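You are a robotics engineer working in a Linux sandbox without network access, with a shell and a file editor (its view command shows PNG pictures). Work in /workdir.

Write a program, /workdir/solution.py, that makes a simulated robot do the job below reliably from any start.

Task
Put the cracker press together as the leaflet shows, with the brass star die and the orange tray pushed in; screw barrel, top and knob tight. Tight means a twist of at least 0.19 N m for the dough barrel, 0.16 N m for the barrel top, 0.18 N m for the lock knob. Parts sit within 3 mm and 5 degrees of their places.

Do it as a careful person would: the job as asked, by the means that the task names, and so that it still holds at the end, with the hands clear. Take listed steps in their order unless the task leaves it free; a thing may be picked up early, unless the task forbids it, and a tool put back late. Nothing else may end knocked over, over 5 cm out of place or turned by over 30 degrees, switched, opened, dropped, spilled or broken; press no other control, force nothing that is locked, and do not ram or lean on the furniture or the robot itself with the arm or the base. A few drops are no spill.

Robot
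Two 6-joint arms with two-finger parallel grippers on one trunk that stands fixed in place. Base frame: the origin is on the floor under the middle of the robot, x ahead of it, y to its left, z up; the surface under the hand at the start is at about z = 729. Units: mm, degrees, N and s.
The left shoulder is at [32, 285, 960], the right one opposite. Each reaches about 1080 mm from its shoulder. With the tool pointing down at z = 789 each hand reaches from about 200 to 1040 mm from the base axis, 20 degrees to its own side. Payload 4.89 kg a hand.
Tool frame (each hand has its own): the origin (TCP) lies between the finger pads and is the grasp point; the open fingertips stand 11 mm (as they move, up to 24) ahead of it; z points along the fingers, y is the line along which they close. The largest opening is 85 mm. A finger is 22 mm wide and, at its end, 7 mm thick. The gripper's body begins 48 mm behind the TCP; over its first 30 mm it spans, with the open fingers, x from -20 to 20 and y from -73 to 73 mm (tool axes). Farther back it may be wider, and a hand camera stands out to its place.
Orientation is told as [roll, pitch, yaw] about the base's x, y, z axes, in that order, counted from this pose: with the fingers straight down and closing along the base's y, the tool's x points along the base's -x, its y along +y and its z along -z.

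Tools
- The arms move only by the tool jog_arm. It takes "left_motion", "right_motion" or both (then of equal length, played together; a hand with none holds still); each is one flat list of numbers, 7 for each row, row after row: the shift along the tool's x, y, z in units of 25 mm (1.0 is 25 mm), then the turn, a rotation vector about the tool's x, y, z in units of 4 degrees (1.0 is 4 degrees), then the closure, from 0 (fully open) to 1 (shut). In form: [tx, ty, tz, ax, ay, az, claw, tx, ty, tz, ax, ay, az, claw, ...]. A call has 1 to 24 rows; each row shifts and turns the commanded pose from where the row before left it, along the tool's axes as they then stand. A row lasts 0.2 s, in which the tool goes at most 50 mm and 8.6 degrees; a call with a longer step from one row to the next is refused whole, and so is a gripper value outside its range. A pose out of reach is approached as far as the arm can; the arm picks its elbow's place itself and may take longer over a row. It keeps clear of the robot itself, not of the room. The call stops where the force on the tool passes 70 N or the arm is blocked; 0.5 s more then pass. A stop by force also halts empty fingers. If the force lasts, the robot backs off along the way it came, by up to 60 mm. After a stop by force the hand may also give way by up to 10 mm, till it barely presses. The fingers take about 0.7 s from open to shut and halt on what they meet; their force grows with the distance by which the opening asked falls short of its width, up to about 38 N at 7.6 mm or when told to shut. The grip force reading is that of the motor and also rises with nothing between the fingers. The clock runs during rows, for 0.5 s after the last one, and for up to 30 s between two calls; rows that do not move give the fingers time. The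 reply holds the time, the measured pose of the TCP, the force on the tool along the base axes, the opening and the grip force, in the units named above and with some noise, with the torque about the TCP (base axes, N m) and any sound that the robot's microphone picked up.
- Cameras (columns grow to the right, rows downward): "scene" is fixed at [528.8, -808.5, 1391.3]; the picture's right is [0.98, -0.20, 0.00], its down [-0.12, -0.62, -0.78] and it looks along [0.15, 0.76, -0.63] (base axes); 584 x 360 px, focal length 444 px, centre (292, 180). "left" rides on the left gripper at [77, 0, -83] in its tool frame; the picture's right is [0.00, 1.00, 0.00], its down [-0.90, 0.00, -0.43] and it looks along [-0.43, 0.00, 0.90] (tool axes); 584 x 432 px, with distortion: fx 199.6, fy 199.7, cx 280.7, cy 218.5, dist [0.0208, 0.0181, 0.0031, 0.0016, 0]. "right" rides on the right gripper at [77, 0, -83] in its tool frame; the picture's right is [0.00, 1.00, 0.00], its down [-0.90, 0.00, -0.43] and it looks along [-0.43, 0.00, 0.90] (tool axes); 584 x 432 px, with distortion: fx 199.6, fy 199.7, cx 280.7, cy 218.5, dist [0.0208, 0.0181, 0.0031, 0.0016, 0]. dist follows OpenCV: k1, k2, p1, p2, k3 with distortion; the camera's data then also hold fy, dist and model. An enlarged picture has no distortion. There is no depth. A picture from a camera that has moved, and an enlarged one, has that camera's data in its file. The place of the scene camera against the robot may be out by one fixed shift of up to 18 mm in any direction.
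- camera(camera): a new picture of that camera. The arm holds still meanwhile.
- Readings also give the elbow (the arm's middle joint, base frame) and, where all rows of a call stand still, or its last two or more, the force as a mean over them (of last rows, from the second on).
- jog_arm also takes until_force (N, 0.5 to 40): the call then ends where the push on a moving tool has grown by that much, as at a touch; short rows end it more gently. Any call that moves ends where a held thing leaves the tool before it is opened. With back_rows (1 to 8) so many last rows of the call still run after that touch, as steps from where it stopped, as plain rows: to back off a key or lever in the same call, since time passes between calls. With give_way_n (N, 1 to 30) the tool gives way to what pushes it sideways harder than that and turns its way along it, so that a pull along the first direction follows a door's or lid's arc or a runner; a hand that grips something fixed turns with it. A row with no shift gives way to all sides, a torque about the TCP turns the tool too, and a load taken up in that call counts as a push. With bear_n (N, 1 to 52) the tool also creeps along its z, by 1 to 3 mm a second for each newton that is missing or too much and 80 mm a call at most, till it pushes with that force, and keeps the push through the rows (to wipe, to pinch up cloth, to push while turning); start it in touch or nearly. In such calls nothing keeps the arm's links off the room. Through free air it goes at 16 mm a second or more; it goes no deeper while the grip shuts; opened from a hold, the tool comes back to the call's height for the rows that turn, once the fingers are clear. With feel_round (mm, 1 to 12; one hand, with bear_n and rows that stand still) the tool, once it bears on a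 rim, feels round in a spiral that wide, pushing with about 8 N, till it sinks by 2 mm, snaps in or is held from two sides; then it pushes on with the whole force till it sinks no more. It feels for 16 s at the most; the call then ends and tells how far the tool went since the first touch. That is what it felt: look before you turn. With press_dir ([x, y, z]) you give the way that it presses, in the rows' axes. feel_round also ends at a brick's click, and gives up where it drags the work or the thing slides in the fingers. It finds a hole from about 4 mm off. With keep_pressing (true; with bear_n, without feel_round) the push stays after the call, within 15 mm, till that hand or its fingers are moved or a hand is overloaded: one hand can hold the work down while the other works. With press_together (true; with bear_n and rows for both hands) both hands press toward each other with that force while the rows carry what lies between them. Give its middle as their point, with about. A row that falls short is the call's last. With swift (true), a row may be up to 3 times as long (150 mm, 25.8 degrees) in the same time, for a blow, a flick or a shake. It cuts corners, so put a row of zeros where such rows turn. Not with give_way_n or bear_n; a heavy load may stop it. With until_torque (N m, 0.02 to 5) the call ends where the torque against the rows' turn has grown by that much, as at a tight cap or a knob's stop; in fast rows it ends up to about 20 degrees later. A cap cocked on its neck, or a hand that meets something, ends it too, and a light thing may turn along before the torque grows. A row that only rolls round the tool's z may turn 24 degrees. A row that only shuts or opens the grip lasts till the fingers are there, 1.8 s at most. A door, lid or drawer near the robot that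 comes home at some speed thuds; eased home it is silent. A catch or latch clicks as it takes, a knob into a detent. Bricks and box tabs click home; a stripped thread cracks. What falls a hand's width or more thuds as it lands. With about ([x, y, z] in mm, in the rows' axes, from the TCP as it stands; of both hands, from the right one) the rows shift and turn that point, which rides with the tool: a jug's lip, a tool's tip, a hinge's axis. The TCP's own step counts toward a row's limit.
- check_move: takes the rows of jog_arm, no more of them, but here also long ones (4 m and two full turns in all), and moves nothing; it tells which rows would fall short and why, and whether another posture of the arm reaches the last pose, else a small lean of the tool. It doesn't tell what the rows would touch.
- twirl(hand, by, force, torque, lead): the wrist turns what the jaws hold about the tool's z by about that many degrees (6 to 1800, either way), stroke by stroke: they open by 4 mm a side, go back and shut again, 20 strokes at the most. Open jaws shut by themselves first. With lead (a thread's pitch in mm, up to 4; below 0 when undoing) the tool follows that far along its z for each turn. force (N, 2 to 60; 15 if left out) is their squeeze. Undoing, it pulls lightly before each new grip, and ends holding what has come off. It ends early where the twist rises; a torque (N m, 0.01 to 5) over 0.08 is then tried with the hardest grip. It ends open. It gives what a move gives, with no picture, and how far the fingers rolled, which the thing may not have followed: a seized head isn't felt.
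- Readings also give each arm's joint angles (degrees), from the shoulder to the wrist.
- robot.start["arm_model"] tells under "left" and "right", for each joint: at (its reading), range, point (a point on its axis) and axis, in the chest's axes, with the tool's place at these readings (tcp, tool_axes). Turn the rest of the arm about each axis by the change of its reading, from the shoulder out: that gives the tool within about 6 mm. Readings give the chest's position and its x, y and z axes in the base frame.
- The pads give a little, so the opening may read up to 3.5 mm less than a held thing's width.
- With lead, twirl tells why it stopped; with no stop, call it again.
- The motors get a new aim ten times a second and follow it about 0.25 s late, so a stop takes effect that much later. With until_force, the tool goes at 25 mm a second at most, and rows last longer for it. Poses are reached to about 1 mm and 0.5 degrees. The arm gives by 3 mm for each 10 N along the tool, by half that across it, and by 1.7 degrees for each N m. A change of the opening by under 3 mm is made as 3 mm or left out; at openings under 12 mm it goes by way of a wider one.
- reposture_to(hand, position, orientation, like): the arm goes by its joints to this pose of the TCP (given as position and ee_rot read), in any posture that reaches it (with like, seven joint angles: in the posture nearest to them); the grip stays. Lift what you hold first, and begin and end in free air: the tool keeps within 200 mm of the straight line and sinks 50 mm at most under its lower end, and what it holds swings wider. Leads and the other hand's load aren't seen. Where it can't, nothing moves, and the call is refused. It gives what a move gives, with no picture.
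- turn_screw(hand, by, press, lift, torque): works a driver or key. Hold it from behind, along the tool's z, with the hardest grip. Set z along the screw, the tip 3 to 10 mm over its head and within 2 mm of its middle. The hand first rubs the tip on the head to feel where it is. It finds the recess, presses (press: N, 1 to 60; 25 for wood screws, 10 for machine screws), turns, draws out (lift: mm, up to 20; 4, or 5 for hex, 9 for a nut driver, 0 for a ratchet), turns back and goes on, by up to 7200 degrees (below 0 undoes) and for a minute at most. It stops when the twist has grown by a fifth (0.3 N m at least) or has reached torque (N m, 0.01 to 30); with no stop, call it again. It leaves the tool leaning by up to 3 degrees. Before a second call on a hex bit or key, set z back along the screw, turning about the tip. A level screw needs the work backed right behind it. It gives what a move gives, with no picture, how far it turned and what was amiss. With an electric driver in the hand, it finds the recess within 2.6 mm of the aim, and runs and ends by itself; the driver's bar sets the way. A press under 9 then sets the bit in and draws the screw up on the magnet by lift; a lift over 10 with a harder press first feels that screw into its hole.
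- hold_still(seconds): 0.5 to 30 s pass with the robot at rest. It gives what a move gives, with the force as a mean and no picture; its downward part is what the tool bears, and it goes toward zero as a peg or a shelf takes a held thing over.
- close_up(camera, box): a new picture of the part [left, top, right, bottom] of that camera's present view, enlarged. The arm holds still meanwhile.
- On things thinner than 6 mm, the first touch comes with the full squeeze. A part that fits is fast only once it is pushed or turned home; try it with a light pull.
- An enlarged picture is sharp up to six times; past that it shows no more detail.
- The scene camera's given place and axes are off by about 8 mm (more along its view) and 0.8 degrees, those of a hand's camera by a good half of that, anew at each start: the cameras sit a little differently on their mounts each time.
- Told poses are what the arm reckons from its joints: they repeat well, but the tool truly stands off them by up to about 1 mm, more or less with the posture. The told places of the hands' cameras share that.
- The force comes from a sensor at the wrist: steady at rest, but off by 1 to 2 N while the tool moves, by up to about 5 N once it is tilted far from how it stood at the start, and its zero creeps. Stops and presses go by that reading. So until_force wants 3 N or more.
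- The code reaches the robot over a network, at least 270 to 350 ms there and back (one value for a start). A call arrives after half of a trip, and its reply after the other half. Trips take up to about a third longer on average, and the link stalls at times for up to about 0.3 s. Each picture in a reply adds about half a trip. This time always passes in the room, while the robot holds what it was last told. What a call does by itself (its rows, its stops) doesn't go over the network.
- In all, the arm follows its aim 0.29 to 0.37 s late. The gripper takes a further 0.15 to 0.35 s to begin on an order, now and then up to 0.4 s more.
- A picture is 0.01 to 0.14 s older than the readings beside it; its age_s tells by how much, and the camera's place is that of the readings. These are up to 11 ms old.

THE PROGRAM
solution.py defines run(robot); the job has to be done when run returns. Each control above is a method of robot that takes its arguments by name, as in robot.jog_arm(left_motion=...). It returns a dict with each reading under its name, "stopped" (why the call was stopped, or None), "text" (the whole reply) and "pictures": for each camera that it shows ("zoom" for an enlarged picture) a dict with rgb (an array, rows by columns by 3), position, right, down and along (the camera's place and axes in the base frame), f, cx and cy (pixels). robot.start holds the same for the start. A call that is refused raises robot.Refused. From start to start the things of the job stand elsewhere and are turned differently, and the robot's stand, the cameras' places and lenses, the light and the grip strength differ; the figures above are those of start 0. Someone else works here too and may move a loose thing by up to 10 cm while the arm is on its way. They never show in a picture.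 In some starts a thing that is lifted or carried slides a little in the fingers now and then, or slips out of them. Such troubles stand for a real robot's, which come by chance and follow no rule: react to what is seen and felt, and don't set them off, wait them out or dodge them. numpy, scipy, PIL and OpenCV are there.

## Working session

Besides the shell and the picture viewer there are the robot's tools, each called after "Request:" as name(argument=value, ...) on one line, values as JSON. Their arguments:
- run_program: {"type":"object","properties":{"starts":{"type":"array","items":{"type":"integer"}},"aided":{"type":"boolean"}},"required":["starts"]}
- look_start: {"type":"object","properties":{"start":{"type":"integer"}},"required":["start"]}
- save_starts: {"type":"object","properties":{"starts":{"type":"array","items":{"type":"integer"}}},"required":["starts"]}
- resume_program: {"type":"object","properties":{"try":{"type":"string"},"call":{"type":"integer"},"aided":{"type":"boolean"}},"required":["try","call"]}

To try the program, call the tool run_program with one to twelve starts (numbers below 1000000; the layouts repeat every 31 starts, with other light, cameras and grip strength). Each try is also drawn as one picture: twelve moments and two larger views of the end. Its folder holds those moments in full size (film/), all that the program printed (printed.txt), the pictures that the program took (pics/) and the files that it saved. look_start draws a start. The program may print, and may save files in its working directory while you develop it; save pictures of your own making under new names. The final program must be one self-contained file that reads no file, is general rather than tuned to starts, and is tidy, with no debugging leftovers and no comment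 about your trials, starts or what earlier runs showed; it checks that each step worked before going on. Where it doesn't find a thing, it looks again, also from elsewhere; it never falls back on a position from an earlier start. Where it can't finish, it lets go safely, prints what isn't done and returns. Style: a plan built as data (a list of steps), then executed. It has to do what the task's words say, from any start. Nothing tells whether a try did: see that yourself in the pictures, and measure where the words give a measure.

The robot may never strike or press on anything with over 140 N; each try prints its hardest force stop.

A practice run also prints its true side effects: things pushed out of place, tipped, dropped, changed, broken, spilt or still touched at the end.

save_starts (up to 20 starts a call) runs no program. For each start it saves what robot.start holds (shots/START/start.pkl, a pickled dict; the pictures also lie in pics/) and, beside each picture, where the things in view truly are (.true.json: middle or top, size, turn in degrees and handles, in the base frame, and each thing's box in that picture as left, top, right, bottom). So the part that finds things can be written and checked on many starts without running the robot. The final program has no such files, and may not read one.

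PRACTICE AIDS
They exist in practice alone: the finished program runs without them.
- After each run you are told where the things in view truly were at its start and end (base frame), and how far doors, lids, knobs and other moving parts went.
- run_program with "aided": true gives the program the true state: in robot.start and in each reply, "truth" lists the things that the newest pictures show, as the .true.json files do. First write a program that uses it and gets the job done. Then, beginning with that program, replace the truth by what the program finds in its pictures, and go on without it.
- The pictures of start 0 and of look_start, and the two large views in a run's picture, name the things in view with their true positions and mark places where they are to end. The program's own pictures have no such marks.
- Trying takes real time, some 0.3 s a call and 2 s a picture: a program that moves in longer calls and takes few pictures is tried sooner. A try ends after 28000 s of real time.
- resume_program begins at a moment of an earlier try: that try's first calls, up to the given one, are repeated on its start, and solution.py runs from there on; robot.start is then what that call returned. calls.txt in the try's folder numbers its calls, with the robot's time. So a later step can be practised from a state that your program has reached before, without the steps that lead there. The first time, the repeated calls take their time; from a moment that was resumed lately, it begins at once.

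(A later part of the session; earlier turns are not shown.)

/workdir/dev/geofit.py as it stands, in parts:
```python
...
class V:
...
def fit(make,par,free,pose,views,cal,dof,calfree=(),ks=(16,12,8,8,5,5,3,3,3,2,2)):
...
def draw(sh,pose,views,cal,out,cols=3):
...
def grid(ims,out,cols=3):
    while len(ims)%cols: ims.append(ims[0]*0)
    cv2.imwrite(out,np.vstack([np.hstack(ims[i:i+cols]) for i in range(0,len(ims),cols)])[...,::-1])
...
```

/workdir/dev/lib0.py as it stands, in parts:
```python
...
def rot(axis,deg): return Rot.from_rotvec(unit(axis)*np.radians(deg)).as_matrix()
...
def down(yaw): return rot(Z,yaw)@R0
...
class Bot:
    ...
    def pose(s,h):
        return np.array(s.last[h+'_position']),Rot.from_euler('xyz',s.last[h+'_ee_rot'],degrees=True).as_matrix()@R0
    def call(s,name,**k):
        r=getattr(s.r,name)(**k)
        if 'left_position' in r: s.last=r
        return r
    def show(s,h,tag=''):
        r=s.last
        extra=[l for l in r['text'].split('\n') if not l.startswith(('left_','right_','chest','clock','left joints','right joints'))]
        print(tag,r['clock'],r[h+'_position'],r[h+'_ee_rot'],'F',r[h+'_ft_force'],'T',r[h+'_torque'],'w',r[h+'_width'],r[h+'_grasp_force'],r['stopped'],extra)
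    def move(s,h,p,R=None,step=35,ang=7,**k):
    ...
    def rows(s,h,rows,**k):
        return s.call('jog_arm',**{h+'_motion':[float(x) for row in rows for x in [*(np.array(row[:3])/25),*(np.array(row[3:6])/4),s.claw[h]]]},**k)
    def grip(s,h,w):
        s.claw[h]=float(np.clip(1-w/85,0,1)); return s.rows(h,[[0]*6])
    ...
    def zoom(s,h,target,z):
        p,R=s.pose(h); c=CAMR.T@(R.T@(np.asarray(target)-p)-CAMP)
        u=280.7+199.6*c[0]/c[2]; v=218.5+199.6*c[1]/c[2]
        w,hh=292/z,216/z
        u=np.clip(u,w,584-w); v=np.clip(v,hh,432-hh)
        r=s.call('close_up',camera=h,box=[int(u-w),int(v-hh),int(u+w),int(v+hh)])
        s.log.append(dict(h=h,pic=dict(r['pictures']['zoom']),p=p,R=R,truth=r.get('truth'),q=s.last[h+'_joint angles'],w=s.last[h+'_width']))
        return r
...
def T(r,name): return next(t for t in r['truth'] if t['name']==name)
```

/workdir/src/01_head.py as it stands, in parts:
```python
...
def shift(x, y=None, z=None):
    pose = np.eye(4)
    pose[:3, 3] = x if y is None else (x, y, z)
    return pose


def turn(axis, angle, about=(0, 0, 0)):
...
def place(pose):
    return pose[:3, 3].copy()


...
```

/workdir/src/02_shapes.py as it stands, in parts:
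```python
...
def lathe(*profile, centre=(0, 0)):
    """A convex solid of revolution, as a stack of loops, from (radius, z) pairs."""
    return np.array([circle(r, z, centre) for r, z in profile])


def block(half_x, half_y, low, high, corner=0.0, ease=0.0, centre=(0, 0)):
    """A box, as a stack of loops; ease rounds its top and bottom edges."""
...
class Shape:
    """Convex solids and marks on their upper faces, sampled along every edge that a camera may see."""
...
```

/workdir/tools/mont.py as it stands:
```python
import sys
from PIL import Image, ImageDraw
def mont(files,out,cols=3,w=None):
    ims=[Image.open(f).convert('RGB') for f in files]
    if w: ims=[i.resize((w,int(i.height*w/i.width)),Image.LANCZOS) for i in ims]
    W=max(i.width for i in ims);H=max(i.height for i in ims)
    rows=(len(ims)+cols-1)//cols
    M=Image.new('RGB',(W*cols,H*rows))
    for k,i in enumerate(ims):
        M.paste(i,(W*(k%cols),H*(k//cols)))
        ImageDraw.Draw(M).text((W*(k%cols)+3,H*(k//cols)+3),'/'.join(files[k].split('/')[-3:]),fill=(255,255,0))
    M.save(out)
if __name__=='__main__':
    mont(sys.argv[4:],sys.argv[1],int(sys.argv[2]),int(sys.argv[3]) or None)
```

View /workdir/tmp/a.png

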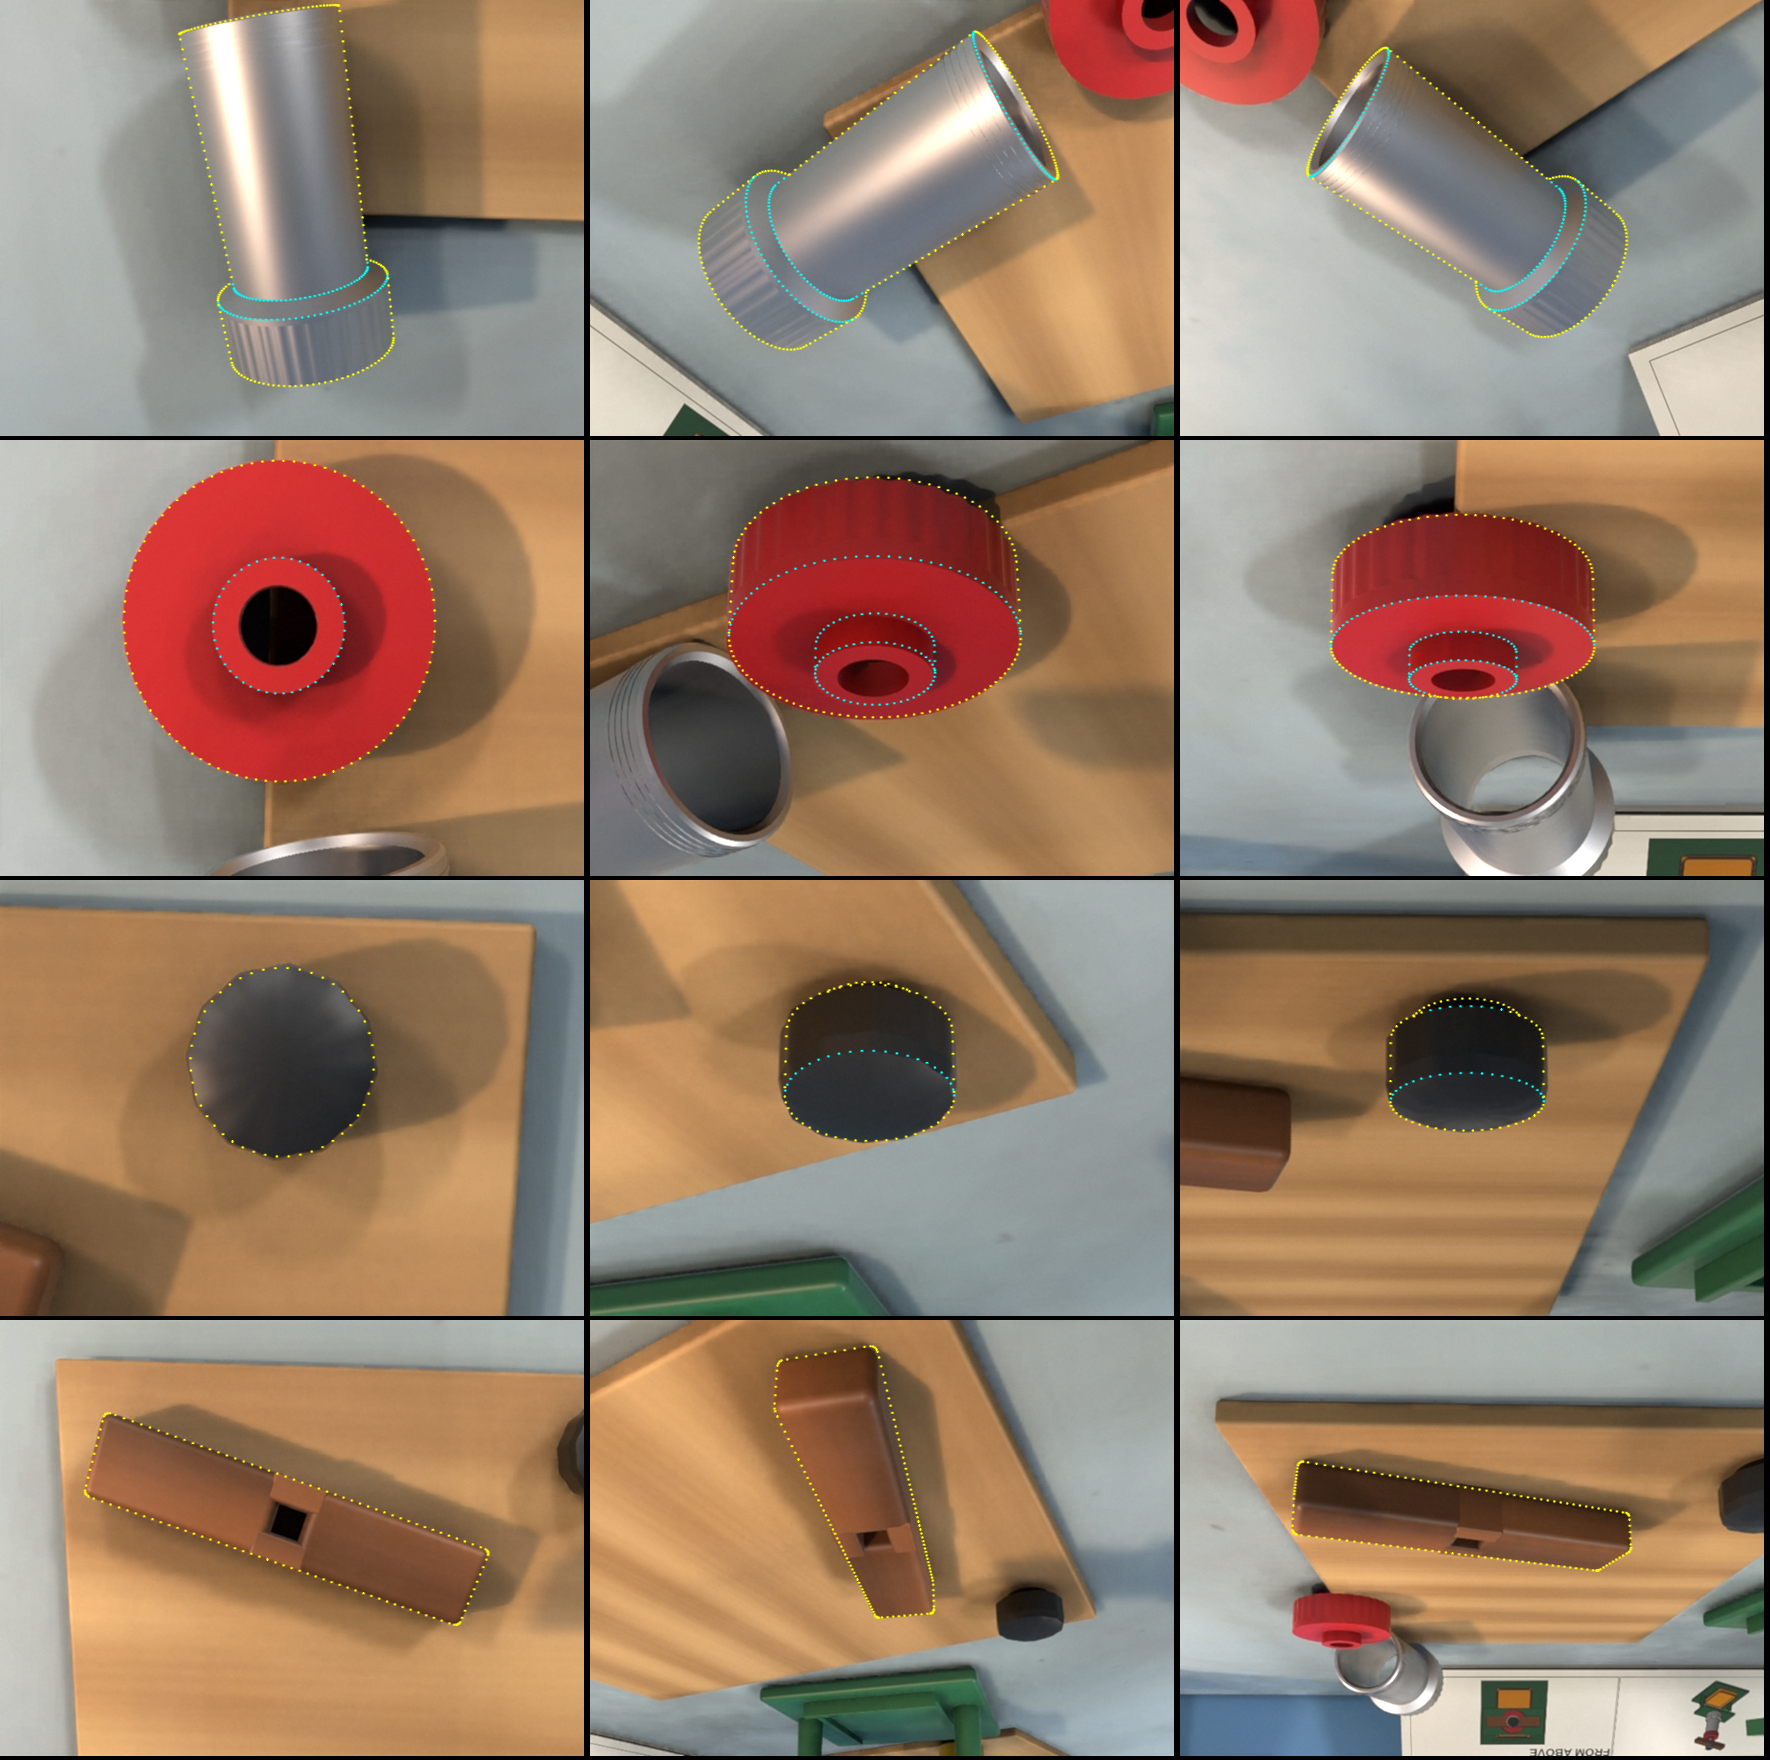

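```bash
cd /workdir; cat >> dev/lib0.py <<'EOF'
def tip(w): return 11+54*(np.sqrt(1-((w/2-5)/57.15)**2)-0.755)
def peek(b,target,z=5,names=()):
    pc=b.scene
    q=np.array([pc['right'],pc['down'],pc['along']])@(np.array(target)-pc['position'])
    u=pc['cx']+pc['f']*q[0]/q[2]; v=pc['cy']+pc['f']*q[1]/q[2]; w,h=292/z,180/z
    u=np.clip(u,w,584-w); v=np.clip(v,h,360-h)
    r=b.call('close_up',camera='scene',box=[int(u-w),int(v-h),int(u+w),int(v+h)])
    tell(r,names)
def tell(r,names):
    for t in r['truth']:
        if any(n in t['name'] for n in names): print('    ',t['name'],t['centre'],t.get('yaw'),t.get('tilt'),t.get('foot_top_z'),{k:v for k,v in t.items() if k not in('name','centre','yaw','tilt','foot_top_z','size')} or '')
def mk(robot):
    b=Bot(robot); b.scene=robot.camera(camera='scene')['pictures']['scene']; return b
EOF
cat > dev/e3.py <<'EOF'
def run(robot):
    b=mk(robot); h='left'
    Rs=rot(Z,165.6); o=np.array([744.4,-34.3,736.2])
    # tray
    Rt=rot(Z,-102.6); ct=np.array([911.9,296.3,744.2])
    Rg=down(90)@rot(Y,-20); pg=np.array([0,-42,7])-Rg[:,2]*tip(76)
    b.move(h,ct+Rt@pg+[0,0,180],Rt@Rg); b.move(h,ct+Rt@pg+[0,0,40]); b.move(h,ct+Rt@pg,Rt@Rg,until_force=5); b.show(h,'at tray')
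    b.grip(h,60); b.show(h,'gripped')
    b.move(h,ct+Rt@pg+[0,0,160]); b.show(h,'lifted'); b.call('hold_still',seconds=1); b.show(h)
    r=b.call('camera',camera=h); tell(r,['tray'])
    P=lambda y,z:o+Rs@(np.array([0,y,z])+pg)
    b.move(h,P(-100,170),Rs@Rg);b.move(h,P(-100,30),Rs@Rg); b.move(h,P(-70,24),Rs@Rg); b.show(h,'over'); r=b.call('camera',camera=h); tell(r,['tray','stand'])
    b.move(h,P(-55,24),Rs@Rg)
    b.move(h,P(-55,5),Rs@Rg,step=2,until_force=3); b.show(h,'down'); b.move(h,b.pose(h)[0]+[0,0,1.2]);b.show(h,'up')
    peek(b,o+[0,0,40],4,['tray','stand'])
    for y in (-45,-35,-28,-24,-22,-20,-18,-16,-14):
        b.move(h,P(y,10.8),Rs@Rg,step=2,until_force=12); b.show(h,'push%d'%y); r=b.call('camera',camera=h); tell(r,['tray','stand'])
    b.grip(h,85); b.show(h); b.rows(h,[[0,0,-30,0,0,0]]*4); peek(b,o+[0,0,40],4,['tray','stand'])
    # die
    R=down(75); c=np.array([750,109.3,744.2]); g=np.array([0,0,6+tip(40)])
    b.grip(h,55); b.move(h,c+g+[0,0,150],R); b.move(h,c+g+[0,0,20],R); b.move(h,c+g,R,until_force=5); b.grip(h,30); b.show(h,'die')
    b.move(h,c+g+[0,0,140],R); b.move(h,o+g+[0,0,140],R); r=b.zoom(h,b.pose(h)[0]-[0,0,40],2.5); tell(r,['star','stand'])
    st=T(r,'press stand'); o=np.array(st['centre'])+rot(Z,st['yaw'])@[0,20,-46]
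    b.move(h,o+g+[0,0,100],R);b.move(h,o+g+[0,0,96],R); b.show(h); b.move(h,o+g+[0,0,70],R,step=1.5,until_force=5); b.show(h,'die down'); print(b.pose(h)[0]-g-o)
    r=b.zoom(h,b.pose(h)[0]-[0,0,25],3); tell(r,['star','stand'])
    b.grip(h,55); b.show(h); b.rows(h,[[0,0,-30,0,0,0]]*2); r=b.zoom(h,o+[0,0,90],5); tell(r,['star','stand']); peek(b,o+[0,0,80],6,['star','stand'])
EOF
cat dev/lib0.py dev/e3.py > solution.py
```

```text
(no output)
```

Request:
run_program(starts=[14], aided=true)

```text
start 14: the program ran to its end; ended at 79 s after 54 calls; force stops 0; side effects: none; picture: runs/005_start14/film.png
truly, at the start (base frame, mm): press stand middle [749.0, -15.0, 782.0], turned 165.0 degrees; catch tray middle [912.0, 297.0, 753.0], turned -103.0 degrees; star die middle [750.0, 109.0, 750.0], turned 4.0 degrees; plunger middle [809.0, 168.0, 809.0], turned -87.0 degrees; plunger handle middle [623.0, -249.0, 752.0], turned -110.0 degrees; dough barrel middle [847.0, -308.0, 765.0], turned 99.0 degrees; barrel top middle [758.0, -322.0, 755.0], turned 132.0 degrees; lock knob middle [604.0, -156.0, 752.0], turned -140.0 degrees; brown mailer left inner wall middle [659.0, -537.0, 737.0], turned to 0.0 degrees (shut 90.0, open 0.0); brown mailer left wall top middle [656.0, -566.0, 737.0], turned to 0.0 degrees (shut 90.0, open 0.0); press parts board middle [720.0, -222.0, 740.0], turned -92.0 degrees; ribbon die middle [736.0, 244.0, 750.0], turned -62.0 degrees; brown mailer left outer wall middle [652.0, -596.0, 737.0], turned to 0.0 degrees (shut 90.0, open 0.0); brown mailer left front ear middle [566.0, -590.0, 737.0], turned to -0.0 degrees (shut 90.0, open 0.0); brown mailer left back ear middle [738.0, -608.0, 737.0],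 turned to 0.0 degrees (shut 90.0, open 0.0); press parts board middle [829.0, 204.0, 740.0], turned -87.0 degrees
truly, at the end (base frame, mm): press stand middle [749.0, -15.0, 782.0], turned 165.0 degrees; catch tray middle [750.0, -16.0, 757.0], turned 165.0 degrees; star die middle [743.0, -34.0, 830.0], turned 3.0 degrees; plunger middle [809.0, 167.0, 809.0], turned -82.0 degrees; plunger handle middle [623.0, -249.0, 752.0], turned -110.0 degrees; dough barrel middle [847.0, -308.0, 765.0], turned 99.0 degrees; barrel top middle [758.0, -322.0, 755.0], turned 132.0 degrees; lock knob middle [604.0, -156.0, 752.0], turned -140.0 degrees; press parts board middle [720.0, -222.0, 740.0], turned -92.0 degrees; press parts board middle [829.0, 204.0, 740.0], turned -87.0 degrees; ribbon die middle [736.0, 244.0, 750.0], turned -62.0 degrees; press leaflet middle [1093.0, -114.0, 868.0], turned -92.0 degrees; brown mailer left inner wall middle [659.0, -537.0, 737.0], turned to 0.0 degrees (shut 90.0, open 0.0); brown mailer left wall top middle [656.0, -566.0, 737.0], turned to 0.0 degrees (shut 90.0, open 0.0); brown mailer left outer wall middle [652.0, -596.0, 737.0], turned to 0.0 degrees (shut 90.0, open 0.0); brown mailer left front ear middle [566.0, -590.0, 737.0], turned to -0.0 degrees (shut 90.0, open 0.0)
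truly, parts that move: brown mailer left inner wall turns from 90 (shut) to 0 (open) degrees: 0 at the start, 0 to 0 on the way, 0 at the end; brown mailer left wall top turns from 90 (shut) to 0 (open) degrees: 0 at the start, 0 to 0 on the way, 0 at the end; brown mailer left outer wall turns from 90 (shut) to 0 (open) degrees: 0 at the start, 0 to 0 on the way, 0 at the end; brown mailer left front ear turns from 90 (shut) to 0 (open) degrees: -0 at the start, -0 to -0 on the way, -0 at the end; brown mailer left back ear turns from 90 (shut) to 0 (open) degrees: 0 at the start, 0 to 0 on the way, 0 at the end
d): the force on the tool changed by as much as was asked; the commanded pose now lies on the row's line, as far along as the tool got ["stopped in row 3 (left hand): the force on the tool changed by as much as was asked; the commanded pose now lies on the row's line, as far along as the tool got"]
     press stand [749.0, -15.0, 782.0] 165.0 0 [736.0, 828.0] 
     catch tray [750.0, -16.0, 758.0] 165.0 0 [749.0, 767.0] 
push-14 46.6 [761.8, 30.4, 769.4] [0.0, -19.9, -104.6] F [-1.2, 1.1, 3.1] T [0.03, 0.0, 0.03] w 76.0 24.0 stopped in row 4 (left hand): the force on the tool changed by as much as was asked; the commanded pose now lies on the row's line, as far along as the tool got ["stopped in row 4 (left hand): the force on the tool changed by as much as was asked; the commanded pose now lies on the row's line, as far along as the tool got"]
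     press stand [749.0, -15.0, 782.0] 165.0 0 [736.0, 828.0] 
     catch tray [750.0, -16.0, 758.0] 165.0 0 [748.0, 767.0] 
 48.4 [762.1, 31.0, 767.3] [0.1, -20.1, -104.3] F [-1.9, 0.0, 0.4] T [0.03, -0.24, 0.13] w 85.2 0.0 None []
     press stand [749.0, -15.0, 782.0] 165.0 0 [736.0, 828.0] 
     catch tray [750.0, -16.0, 757.0] 165.0 0 [748.0, 766.0] 
die 64.6 [749.3, 109.6, 772.9] [0.1, 0.0, 75.1] F [-0.5, 0.4, 0.4] T [-0.04, -0.04, 0.03] w 40.0 20.3 None []
     press stand [749.0, -15.0, 782.0] 165.0 0 [736.0, 828.0] 
     star die [744.0, -34.0, 881.0] 3.0 0 [875.0, 888.0] 
 71.5 [743.5, -34.1, 860.3] [0.2, 0.0, 75.2] F [-0.2, 0.3, -1.3] T [-0.03, -0.04, 0.04] w 40.0 20.6 None []
die down 74.0 [743.3, -34.3, 853.0] [0.2, 0.0, 74.7] F [0.5, 0.1, 1.4] T [0.0, 0.03, 0.03] w 40.0 20.5 stopped in row 9 (left hand): the force on the tool changed by as much as was asked; the commanded pose now lies on the row's line, as far along as the tool got ["stopped in row 9 (left hand): the force on the tool changed by as much as was asked; the commanded pose now lies on the row's line, as far along as the tool got"]
[-5.23619098e-01  1.85165258e-02  8.86631905e+01]
     press stand [749.0, -15.0, 782.0] 165.0 0 [736.0, 828.0] 
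     star die [743.0, -34.0, 830.0] 3.0 0 [824.0, 837.0] 
 76.1 [743.3, -34.3, 853.0] [0.2, 0.0, 74.7] F [0.4, -0.1, 0.9] T [0.02, 0.05, 0.03] w 54.8 0.0 None []
     press stand [749.0, -15.0, 782.0] 165.0 0 [736.0, 828.0] 
     star die [743.0, -34.0, 830.0] 3.0 0 [824.0, 837.0] 
     press stand [749.0, -15.0, 782.0] 165.0 0 [736.0, 828.0] 
     star die [743.0, -34.0, 830.0] 3.0 0 [824.0, 837.0]
```

```bash
cd /workdir; cut -c1-190 runs/005_start14/printed.txt; python3 tools/mont.py tmp/a.png 3 0 $(ls runs/005_start14/pics/*.png | grep -v 000_ | sed -n '2,5p;12,20p')
```

```text
at tray 8.3 [865.6, 306.2, 764.9] [0.0, -20.1, -12.5] F [0.0, -0.4, 0.9] T [0.07, 0.04, 0.04] w 85.2 0.1 None []
gripped 9.9 [865.5, 306.2, 765.1] [0.0, -20.1, -12.5] F [0.4, -0.5, 1.3] T [0.08, 0.09, 0.05] w 76.0 24.2 None []
lifted 11.8 [866.3, 306.9, 924.3] [0.0, -20.0, -12.5] F [0.4, -0.7, -0.3] T [0.1, 0.07, 0.02] w 76.0 23.6 None []
 13.6 [866.4, 306.8, 924.3] [0.0, -20.1, -12.5] F [0.6, -0.6, -1.0] T [0.07, 0.06, 0.01] w 76.0 23.9 None []
     catch tray [913.0, 296.0, 912.0] -102.0 0 [903.0, 921.0] 
over 21.0 [774.1, 78.4, 787.0] [0.5, -18.2, -104.4] F [-2.0, -1.6, 18.7] T [1.24, -0.66, 0.06] w 76.0 23.0 None []
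     press stand [749.0, -15.0, 782.0] 165.0 0 [736.0, 828.0] 
     catch tray [763.0, 32.0, 773.0] 166.0 2 [763.0, 784.0] 
down 24.0 [771.3, 62.5, 784.1] [0.4, -18.2, -104.8] F [-1.7, -0.9, 2.1] T [0.25, -0.28, 0.05] w 76.0 24.0 stopped in row 3 (left hand): the force on the tool changed by as much as was asked;
up 25.3 [771.2, 62.5, 784.5] [0.3, -18.5, -104.8] F [-1.5, -0.4, -0.2] T [0.07, -0.2, 0.05] w 76.0 23.8 None []
     press stand [749.0, -15.0, 782.0] 165.0 0 [736.0, 828.0] 
     catch tray [759.0, 16.0, 771.0] 165.0 2 [761.0, 782.0] 
push-45 28.8 [767.3, 55.1, 768.8] [0.2, -20.0, -104.5] F [-1.4, 1.7, 5.3] T [0.09, -0.38, 0.16] w 76.0 23.1 None []
     press stand [749.0, -15.0, 782.0] 165.0 0 [736.0, 828.0] 
     catch tray [755.0, 9.0, 757.0] 166.0 0 [748.0, 766.0] 
push-35 31.4 [765.0, 45.5, 769.2] [0.4, -20.0, -104.6] F [-1.8, 1.8, 6.8] T [0.14, -0.45, 0.21] w 76.0 24.0 None []
     press stand [749.0, -15.0, 782.0] 165.0 0 [736.0, 828.0] 
     catch tray [753.0, -1.0, 757.0] 166.0 0 [748.0, 766.0] 
push-28 33.7 [763.8, 38.7, 769.3] [0.0, -19.9, -104.4] F [-1.1, 3.6, 9.2] T [0.17, -0.44, 0.03] w 76.0 24.2 None []
     press stand [749.0, -15.0, 782.0] 165.0 0 [736.0, 828.0] 
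     catch tray [752.0, -8.0, 757.0] 166.0 0 [748.0, 766.0] 
push-24 35.7 [762.3, 34.3, 768.6] [0.0, -20.2, -104.3] F [-1.3, 2.8, 11.9] T [0.09, -0.54, 0.09] w 76.0 23.6 None []
     press stand [749.0, -15.0, 782.0] 165.0 0 [736.0, 828.0] 
     catch tray [750.0, -12.0, 757.0] 166.0 0 [748.0, 766.0] 
push-22 37.9 [761.1, 33.6, 768.3] [-0.2, -20.1, -104.2] F [-2.3, 0.0, 2.2] T [0.17, -0.23, 0.07] w 76.0 24.0 stopped in row 2 (left hand): the force on the tool changed by as much as was ask
     press stand [749.0, -15.0, 782.0] 165.0 0 [736.0, 828.0] 
     catch tray [750.0, -13.0, 757.0] 166.0 0 [748.0, 766.0] 
push-20 39.9 [762.0, 31.7, 768.9] [-0.1, -20.0, -104.3] F [-4.7, 4.8, 6.9] T [0.05, -0.29, -0.09] w 76.0 23.6 None []
     press stand [749.0, -15.0, 782.0] 165.0 0 [736.0, 828.0] 
     catch tray [750.0, -15.0, 757.0] 166.0 0 [748.0, 767.0] 
push-18 42.1 [761.7, 30.4, 769.4] [0.0, -19.6, -104.5] F [-2.5, 1.0, 4.8] T [0.08, -0.22, 0.07] w 76.0 23.8 stopped in row 2 (left hand): the force on the tool changed by as much as was aske
     press stand [749.0, -15.0, 782.0] 165.0 0 [736.0, 828.0] 
     catch tray [750.0, -16.0, 757.0] 165.0 1 [748.0, 767.0] 
push-16 44.3 [761.6, 30.5, 769.4] [0.0, -20.2, -104.5] F [-0.2, -0.3, 2.0] T [0.13, -0.12, 0.04] w 76.0 23.2 stopped in row 3 (left hand): the force on the tool changed by as much as was ask
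     press stand [749.0, -15.0, 782.0] 165.0 0 [736.0, 828.0] 
     catch tray [750.0, -16.0, 758.0] 165.0 0 [749.0, 767.0] 
push-14 46.6 [761.8, 30.4, 769.4] [0.0, -19.9, -104.6] F [-1.2, 1.1, 3.1] T [0.03, 0.0, 0.03] w 76.0 24.0 stopped in row 4 (left hand): the force on the tool changed by as much as was asked;
     press stand [749.0, -15.0, 782.0] 165.0 0 [736.0, 828.0] 
     catch tray [750.0, -16.0, 758.0] 165.0 0 [748.0, 767.0] 
 48.4 [762.1, 31.0, 767.3] [0.1, -20.1, -104.3] F [-1.9, 0.0, 0.4] T [0.03, -0.24, 0.13] w 85.2 0.0 None []
     press stand [749.0, -15.0, 782.0] 165.0 0 [736.0, 828.0] 
     catch tray [750.0, -16.0, 757.0] 165.0 0 [748.0, 766.0] 
die 64.6 [749.3, 109.6, 772.9] [0.1, 0.0, 75.1] F [-0.5, 0.4, 0.4] T [-0.04, -0.04, 0.03] w 40.0 20.3 None []
     press stand [749.0, -15.0, 782.0] 165.0 0 [736.0, 828.0] 
     star die [744.0, -34.0, 881.0] 3.0 0 [875.0, 888.0] 
 71.5 [743.5, -34.1, 860.3] [0.2, 0.0, 75.2] F [-0.2, 0.3, -1.3] T [-0.03, -0.04, 0.04] w 40.0 20.6 None []
die down 74.0 [743.3, -34.3, 853.0] [0.2, 0.0, 74.7] F [0.5, 0.1, 1.4] T [0.0, 0.03, 0.03] w 40.0 20.5 stopped in row 9 (left hand): the force on the tool changed by as much as was asked; th
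[-5.23619098e-01  1.85165258e-02  8.86631905e+01]
     press stand [749.0, -15.0, 782.0] 165.0 0 [736.0, 828.0] 
     star die [743.0, -34.0, 830.0] 3.0 0 [824.0, 837.0] 
 76.1 [743.3, -34.3, 853.0] [0.2, 0.0, 74.7] F [0.4, -0.1, 0.9] T [0.02, 0.05, 0.03] w 54.8 0.0 None []
     press stand [749.0, -15.0, 782.0] 165.0 0 [736.0, 828.0] 
     star die [743.0, -34.0, 830.0] 3.0 0 [824.0, 837.0] 
     press stand [749.0, -15.0, 782.0] 165.0 0 [736.0, 828.0] 
     star die [743.0, -34.0, 830.0] 3.0 0 [824.0, 837.0] 
```

View /workdir/tmp/a.png

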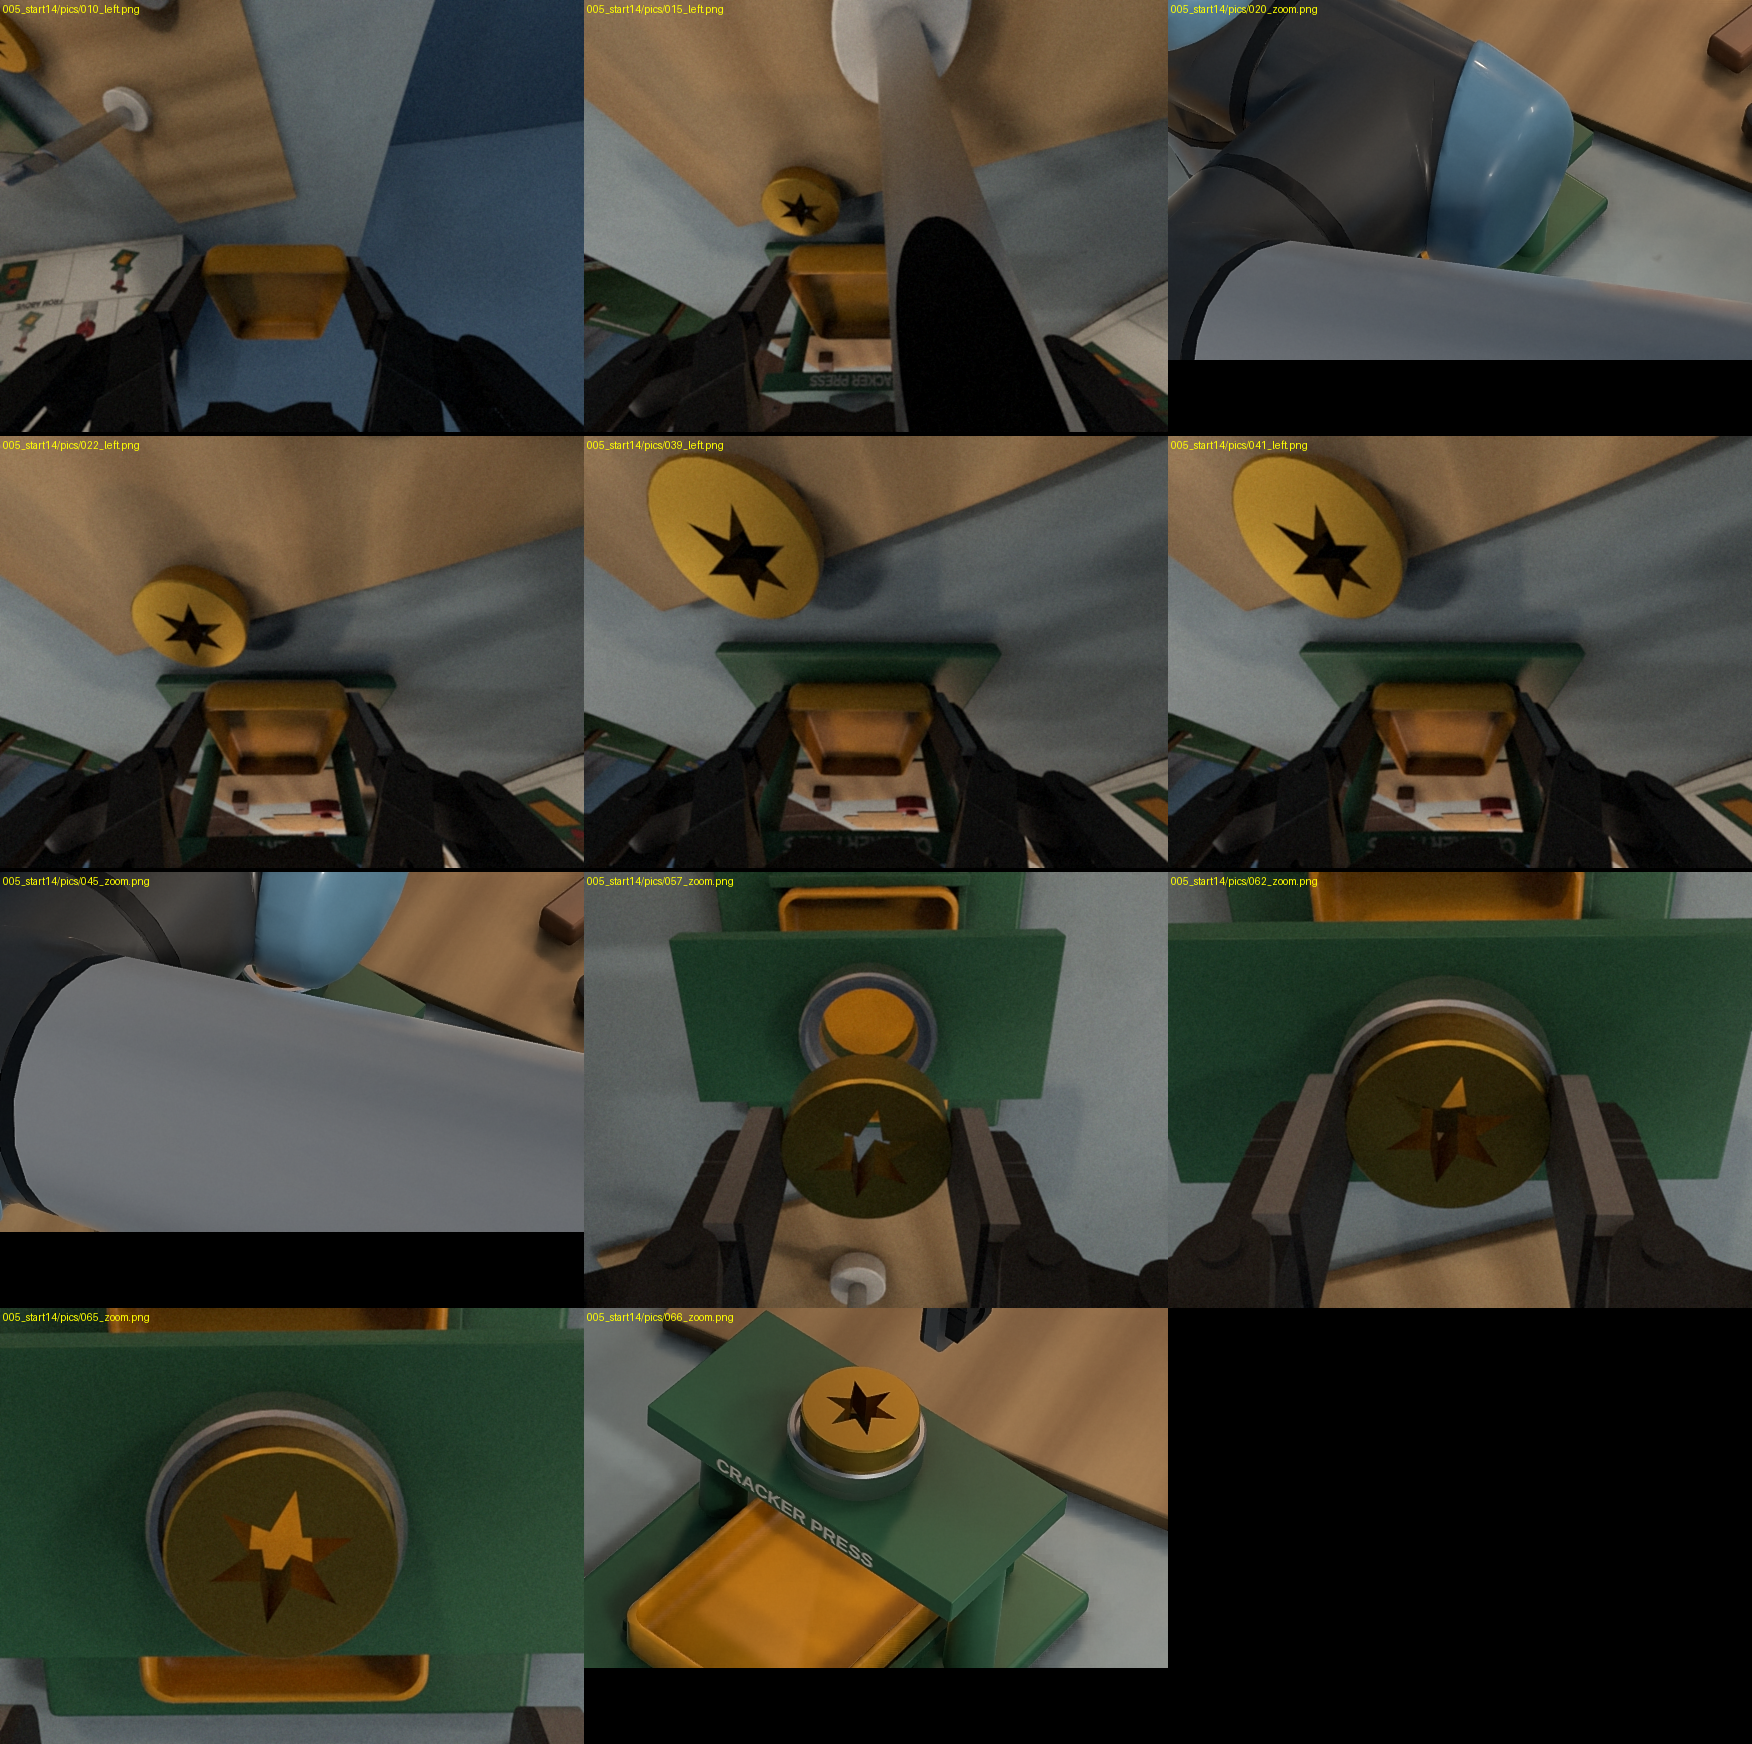

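```bash
cd /workdir; cat > dev/geofit3.py <<'EOF'
__name__='x'
exec(open('/workdir/dev/geofit.py').read())
log=pickle.load(open('/workdir/runs/004_start14/log.pkl','rb'))
cal=pickle.load(open('/workdir/tmp/cal14.pkl','rb'))
def vs(n): return [V(e) for e in log if e['name']==n]
def stand(p):
    return Shape([block(p['A'],p['B'],p['z0'],p['z1'],2.51,2.5,centre=(0,-20)),block(p['bx'],p['bw'],p['b0'],80),lathe((p['rr'],80),(p['rr'],p['rt'])),
      *[lathe((p['pr'],p['zz']),(p['pr'],p['b0']),centre=(s*p['px'],0)) for s in(1,-1)],
      *[block(p['lw'],p['ll'],p['zz'],p['lz'],centre=(s*p['lx'],p['ly'])) for s in(1,-1)],block(p['sx'],p['sw'],p['zz'],p['sz'],centre=(0,p['sy']))])
SP=dict(A=70,B=75,z0=2,z1=12,zz=12.2,bx=66.1,bw=32.1,b0=70.2,rr=23.6,rt=91,pr=9,px=56,lw=2,ll=54.1,lz=16.1,lx=41,ly=-15,sx=43,sw=2.4,sz=21.5,sy=41.6)
for hs in (('left',),('right',),('left','right')):
  v=[x for x in vs('press stand') if x.h in hs]
  par,pose=fit(stand,SP,list(SP),shift(749.4,-15,734.3)@turn(Z,165.6)@shift(0,20,0),v,cal,(0,1,2,5),hs,ks=(5,4,4,3,3,3,2,2,2,2,2,2)); print(place(pose))
im=draw(stand(par),pose,[v[-1],v[3]],cal,None)
grid([cv2.resize(i,None,fx=1.6,fy=1.6) for i in im],'/workdir/tmp/a.png',2)
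print([(x.f,x.cx,x.cy,x.rgb.shape) for x in v[:4]])
for e in log[:3]+log[-3:]:
    p=e['pic']; print(e['R'].T@(np.array(p['position'])-e['p']),(e['R'].T@np.array([p['right'],p['down'],p['along']]).T).round(4).ravel())
EOF
python3 dev/geofit3.py
```

```text
rms 0.46 {'A': 70.32, 'B': 75.31, 'z0': 2.23, 'z1': 11.07, 'zz': 11.78, 'bx': 66.06, 'bw': 31.96, 'b0': 70.45, 'rr': 23.81, 'rt': 91.65, 'pr': 8.61, 'px': 56.7, 'lw': 2.13, 'll': 54.62, 'lz': 16.16, 'lx': 41.39, 'ly': -15.54, 'sx': 43.09, 'sw': 2.66, 'sz': 21.49, 'sy': 41.91} [749.09 -14.88 782.83] 165.56 0.0 {'left': array([ 2.26,  0.16,  6.46,  0.09,  0.09, -0.34])}
[744.10551229 -34.24415565 735.88946884]
rms 0.47 {'A': 69.67, 'B': 74.78, 'z0': 3.35, 'z1': 12.06, 'zz': 12.99, 'bx': 65.82, 'bw': 32.08, 'b0': 70.88, 'rr': 23.62, 'rt': 91.64, 'pr': 8.81, 'px': 55.94, 'lw': 2.03, 'll': 54.21, 'lz': 17.03, 'lx': 41.03, 'ly': -15.2, 'sx': 42.87, 'sw': 2.67, 'sz': 22.1, 'sy': 41.36} [749.58 -15.09 782.53] 165.64 0.0 {'right': array([ 1.74,  3.45,  8.22, -0.09, -0.08,  0.12])}
[744.62220511 -34.46104749 735.02686037]
rms 0.5 {'A': 69.75, 'B': 74.86, 'z0': 2.73, 'z1': 11.64, 'zz': 12.44, 'bx': 65.58, 'bw': 31.83, 'b0': 70.36, 'rr': 23.68, 'rt': 91.29, 'pr': 8.76, 'px': 56.3, 'lw': 2.02, 'll': 54.26, 'lz': 16.59, 'lx': 41.14, 'ly': -15.42, 'sx': 42.86, 'sw': 2.67, 'sz': 21.75, 'sy': 41.54} [749.41 -14.96 782.38] 165.63 0.0 {'left': array([ 1.55, -0.99,  8.2 , -0.05,  0.25, -0.35]), 'right': array([ 2.15,  3.52,  7.84, -0.07, -0.16,  0.11])}
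[744.44201192 -34.33492855 735.30398108]
[(482.6, 294.4, 322.4, (436, 584, 3)), (482.6, 294.4, 320.1, (436, 584, 3)), (443.6, 294.3, 312.7, (436, 584, 3)), (405.6, 294.2, 305.1, (436, 584, 3))]
[ 76.40005817   0.17785638 -82.79981569] [-2.000e-04 -9.032e-01 -4.293e-01  1.000e+00  1.000e-04 -9.000e-04
  8.000e-04 -4.293e-01  9.032e-01]
[ 76.06243229   0.09537637 -82.36617812] [-1.000e-04 -9.025e-01 -4.306e-01  1.000e+00 -3.000e-04  2.000e-04
 -2.000e-04 -4.306e-01  9.025e-01]
[ 7.63522569e+01  5.88322552e-02 -8.23671621e+01] [ 3.000e-04 -9.021e-01 -4.314e-01  1.000e+00  5.000e-04 -0.000e+00
  2.000e-04 -4.315e-01  9.021e-01]
[ 77.41215664   0.36864254 -83.87497903] [ 1.200e-03 -9.029e-01 -4.297e-01  1.000e+00  1.300e-03 -0.000e+00
  6.000e-04 -4.296e-01  9.030e-01]
[ 77.4746032    0.19417775 -83.61703268] [ 1.300e-03 -9.032e-01 -4.292e-01  1.000e+00  9.000e-04  9.000e-04
 -4.000e-04 -4.291e-01  9.032e-01]
[ 77.43248015   0.19436117 -83.57531479] [ 1.000e-03 -9.029e-01 -4.298e-01  1.000e+00  5.000e-04  9.000e-04
 -6.000e-04 -4.298e-01  9.030e-01]
```

View /workdir/tmp/a.png

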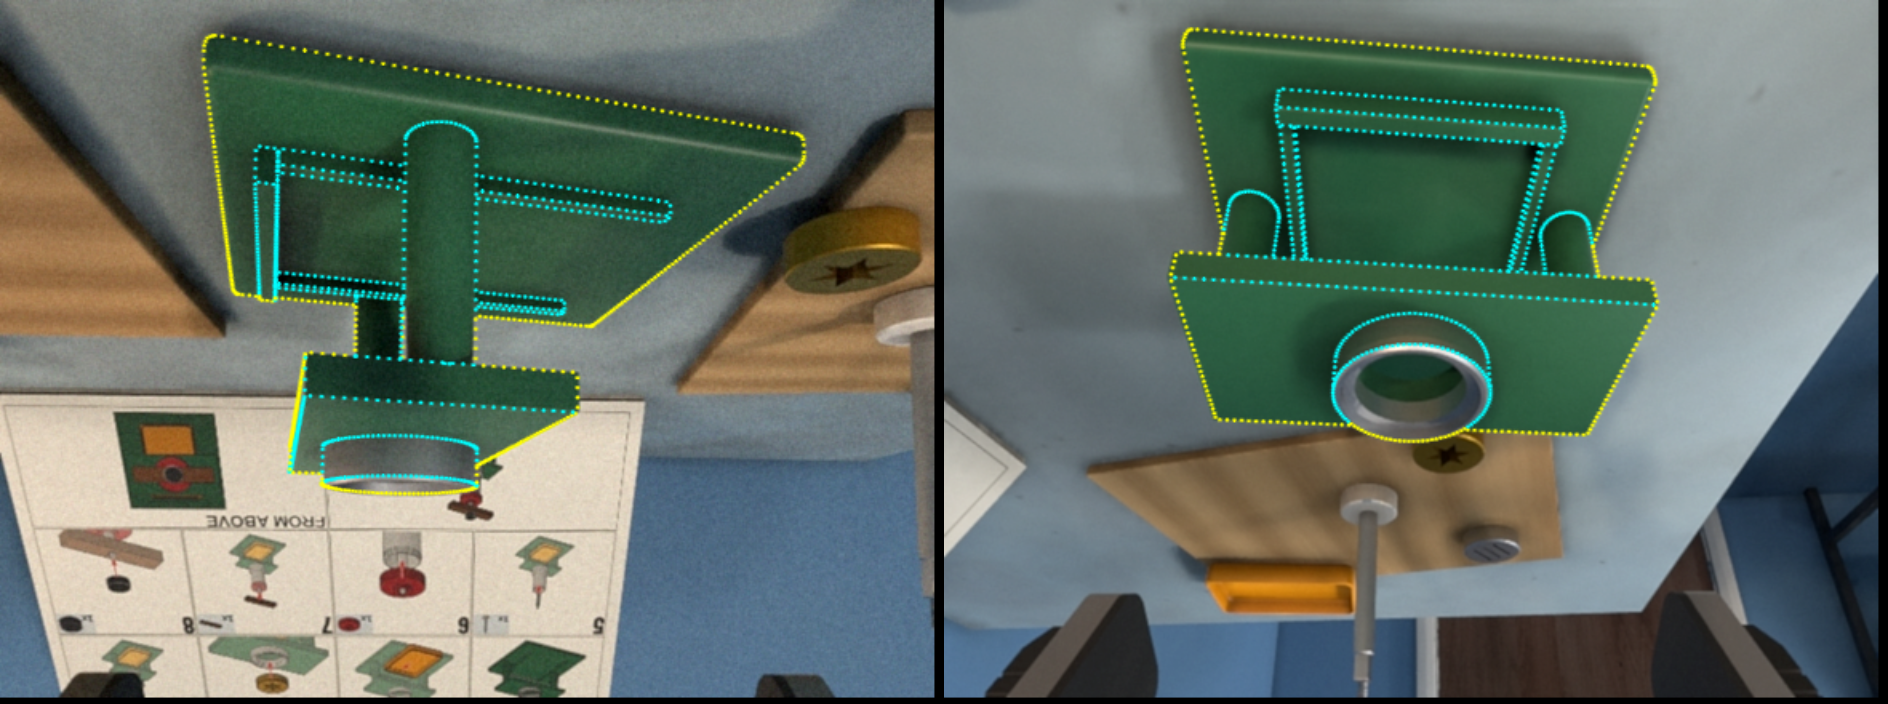

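```bash
cd /workdir; cat > dev/e4.py <<'EOF'
def run(robot):
    b=Bot(robot); h='right'
    b.move(h,[700,-150,950],down(0)); b.rows(h,[[0]*6]*2)
    p0,R0_=b.pose(h); cmd=np.zeros(6)
    def go(*rows):
        nonlocal cmd
        rows=[list(r)+[0]*(6-len(r)) for r in rows]
        b.rows(h,rows); cmd=cmd+np.sum(rows,0); p,R=b.pose(h)
        m=np.r_[R0_.T@(p-p0),Rot.from_matrix(R0_.T@R).as_rotvec(degrees=True)]
        print(str(rows[0]).ljust(28),len(rows),'got',m.round(1),'err',(m-cmd).round(1))
    for i in range(8): go([0.4,0,0])
    for i in range(8): go([-0.4,0,0])
    for i in range(5): go([0,0.4,0])
    for i in range(3): go([0,0,10]);go([0,0,-10])
    for i in range(3): go([10,0,0]);go([0,0,0]);go([-10,0,0]);go([0,0,0])
    for i in range(3): go([0,10,0],[0,0,0],[0,0,0]);go([0,-10,0],[0,0,0],[0,0,0])
    for i in range(6): go([0.3,0,2])
    for i in range(6): go([-0.3,0,2])
    for i in range(6): go([0,0.3,-2])
    for i in range(4): go([0,0,-3],[0,0,3])
    for i in range(4): go([0.4,0,-3],[0,0,3])
    for w in (70,50,30,20,12,8,4,0,85):
        b.grip(h,w); b.show(h,str(w)); b.call('close_up',camera=h,box=[135,150,427,366])
    b.scene=robot.start['pictures']['scene']
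    b.move('left',[450,500,1050],down(0))
    for yaw in (0,90):
        b.move(h,[700,-100,950],down(yaw+15)@rot(Y,0)); peek(b,[700,-100,1040],3)
EOF
cat dev/lib0.py dev/e4.py > solution.py
```

```text
(no output)
```

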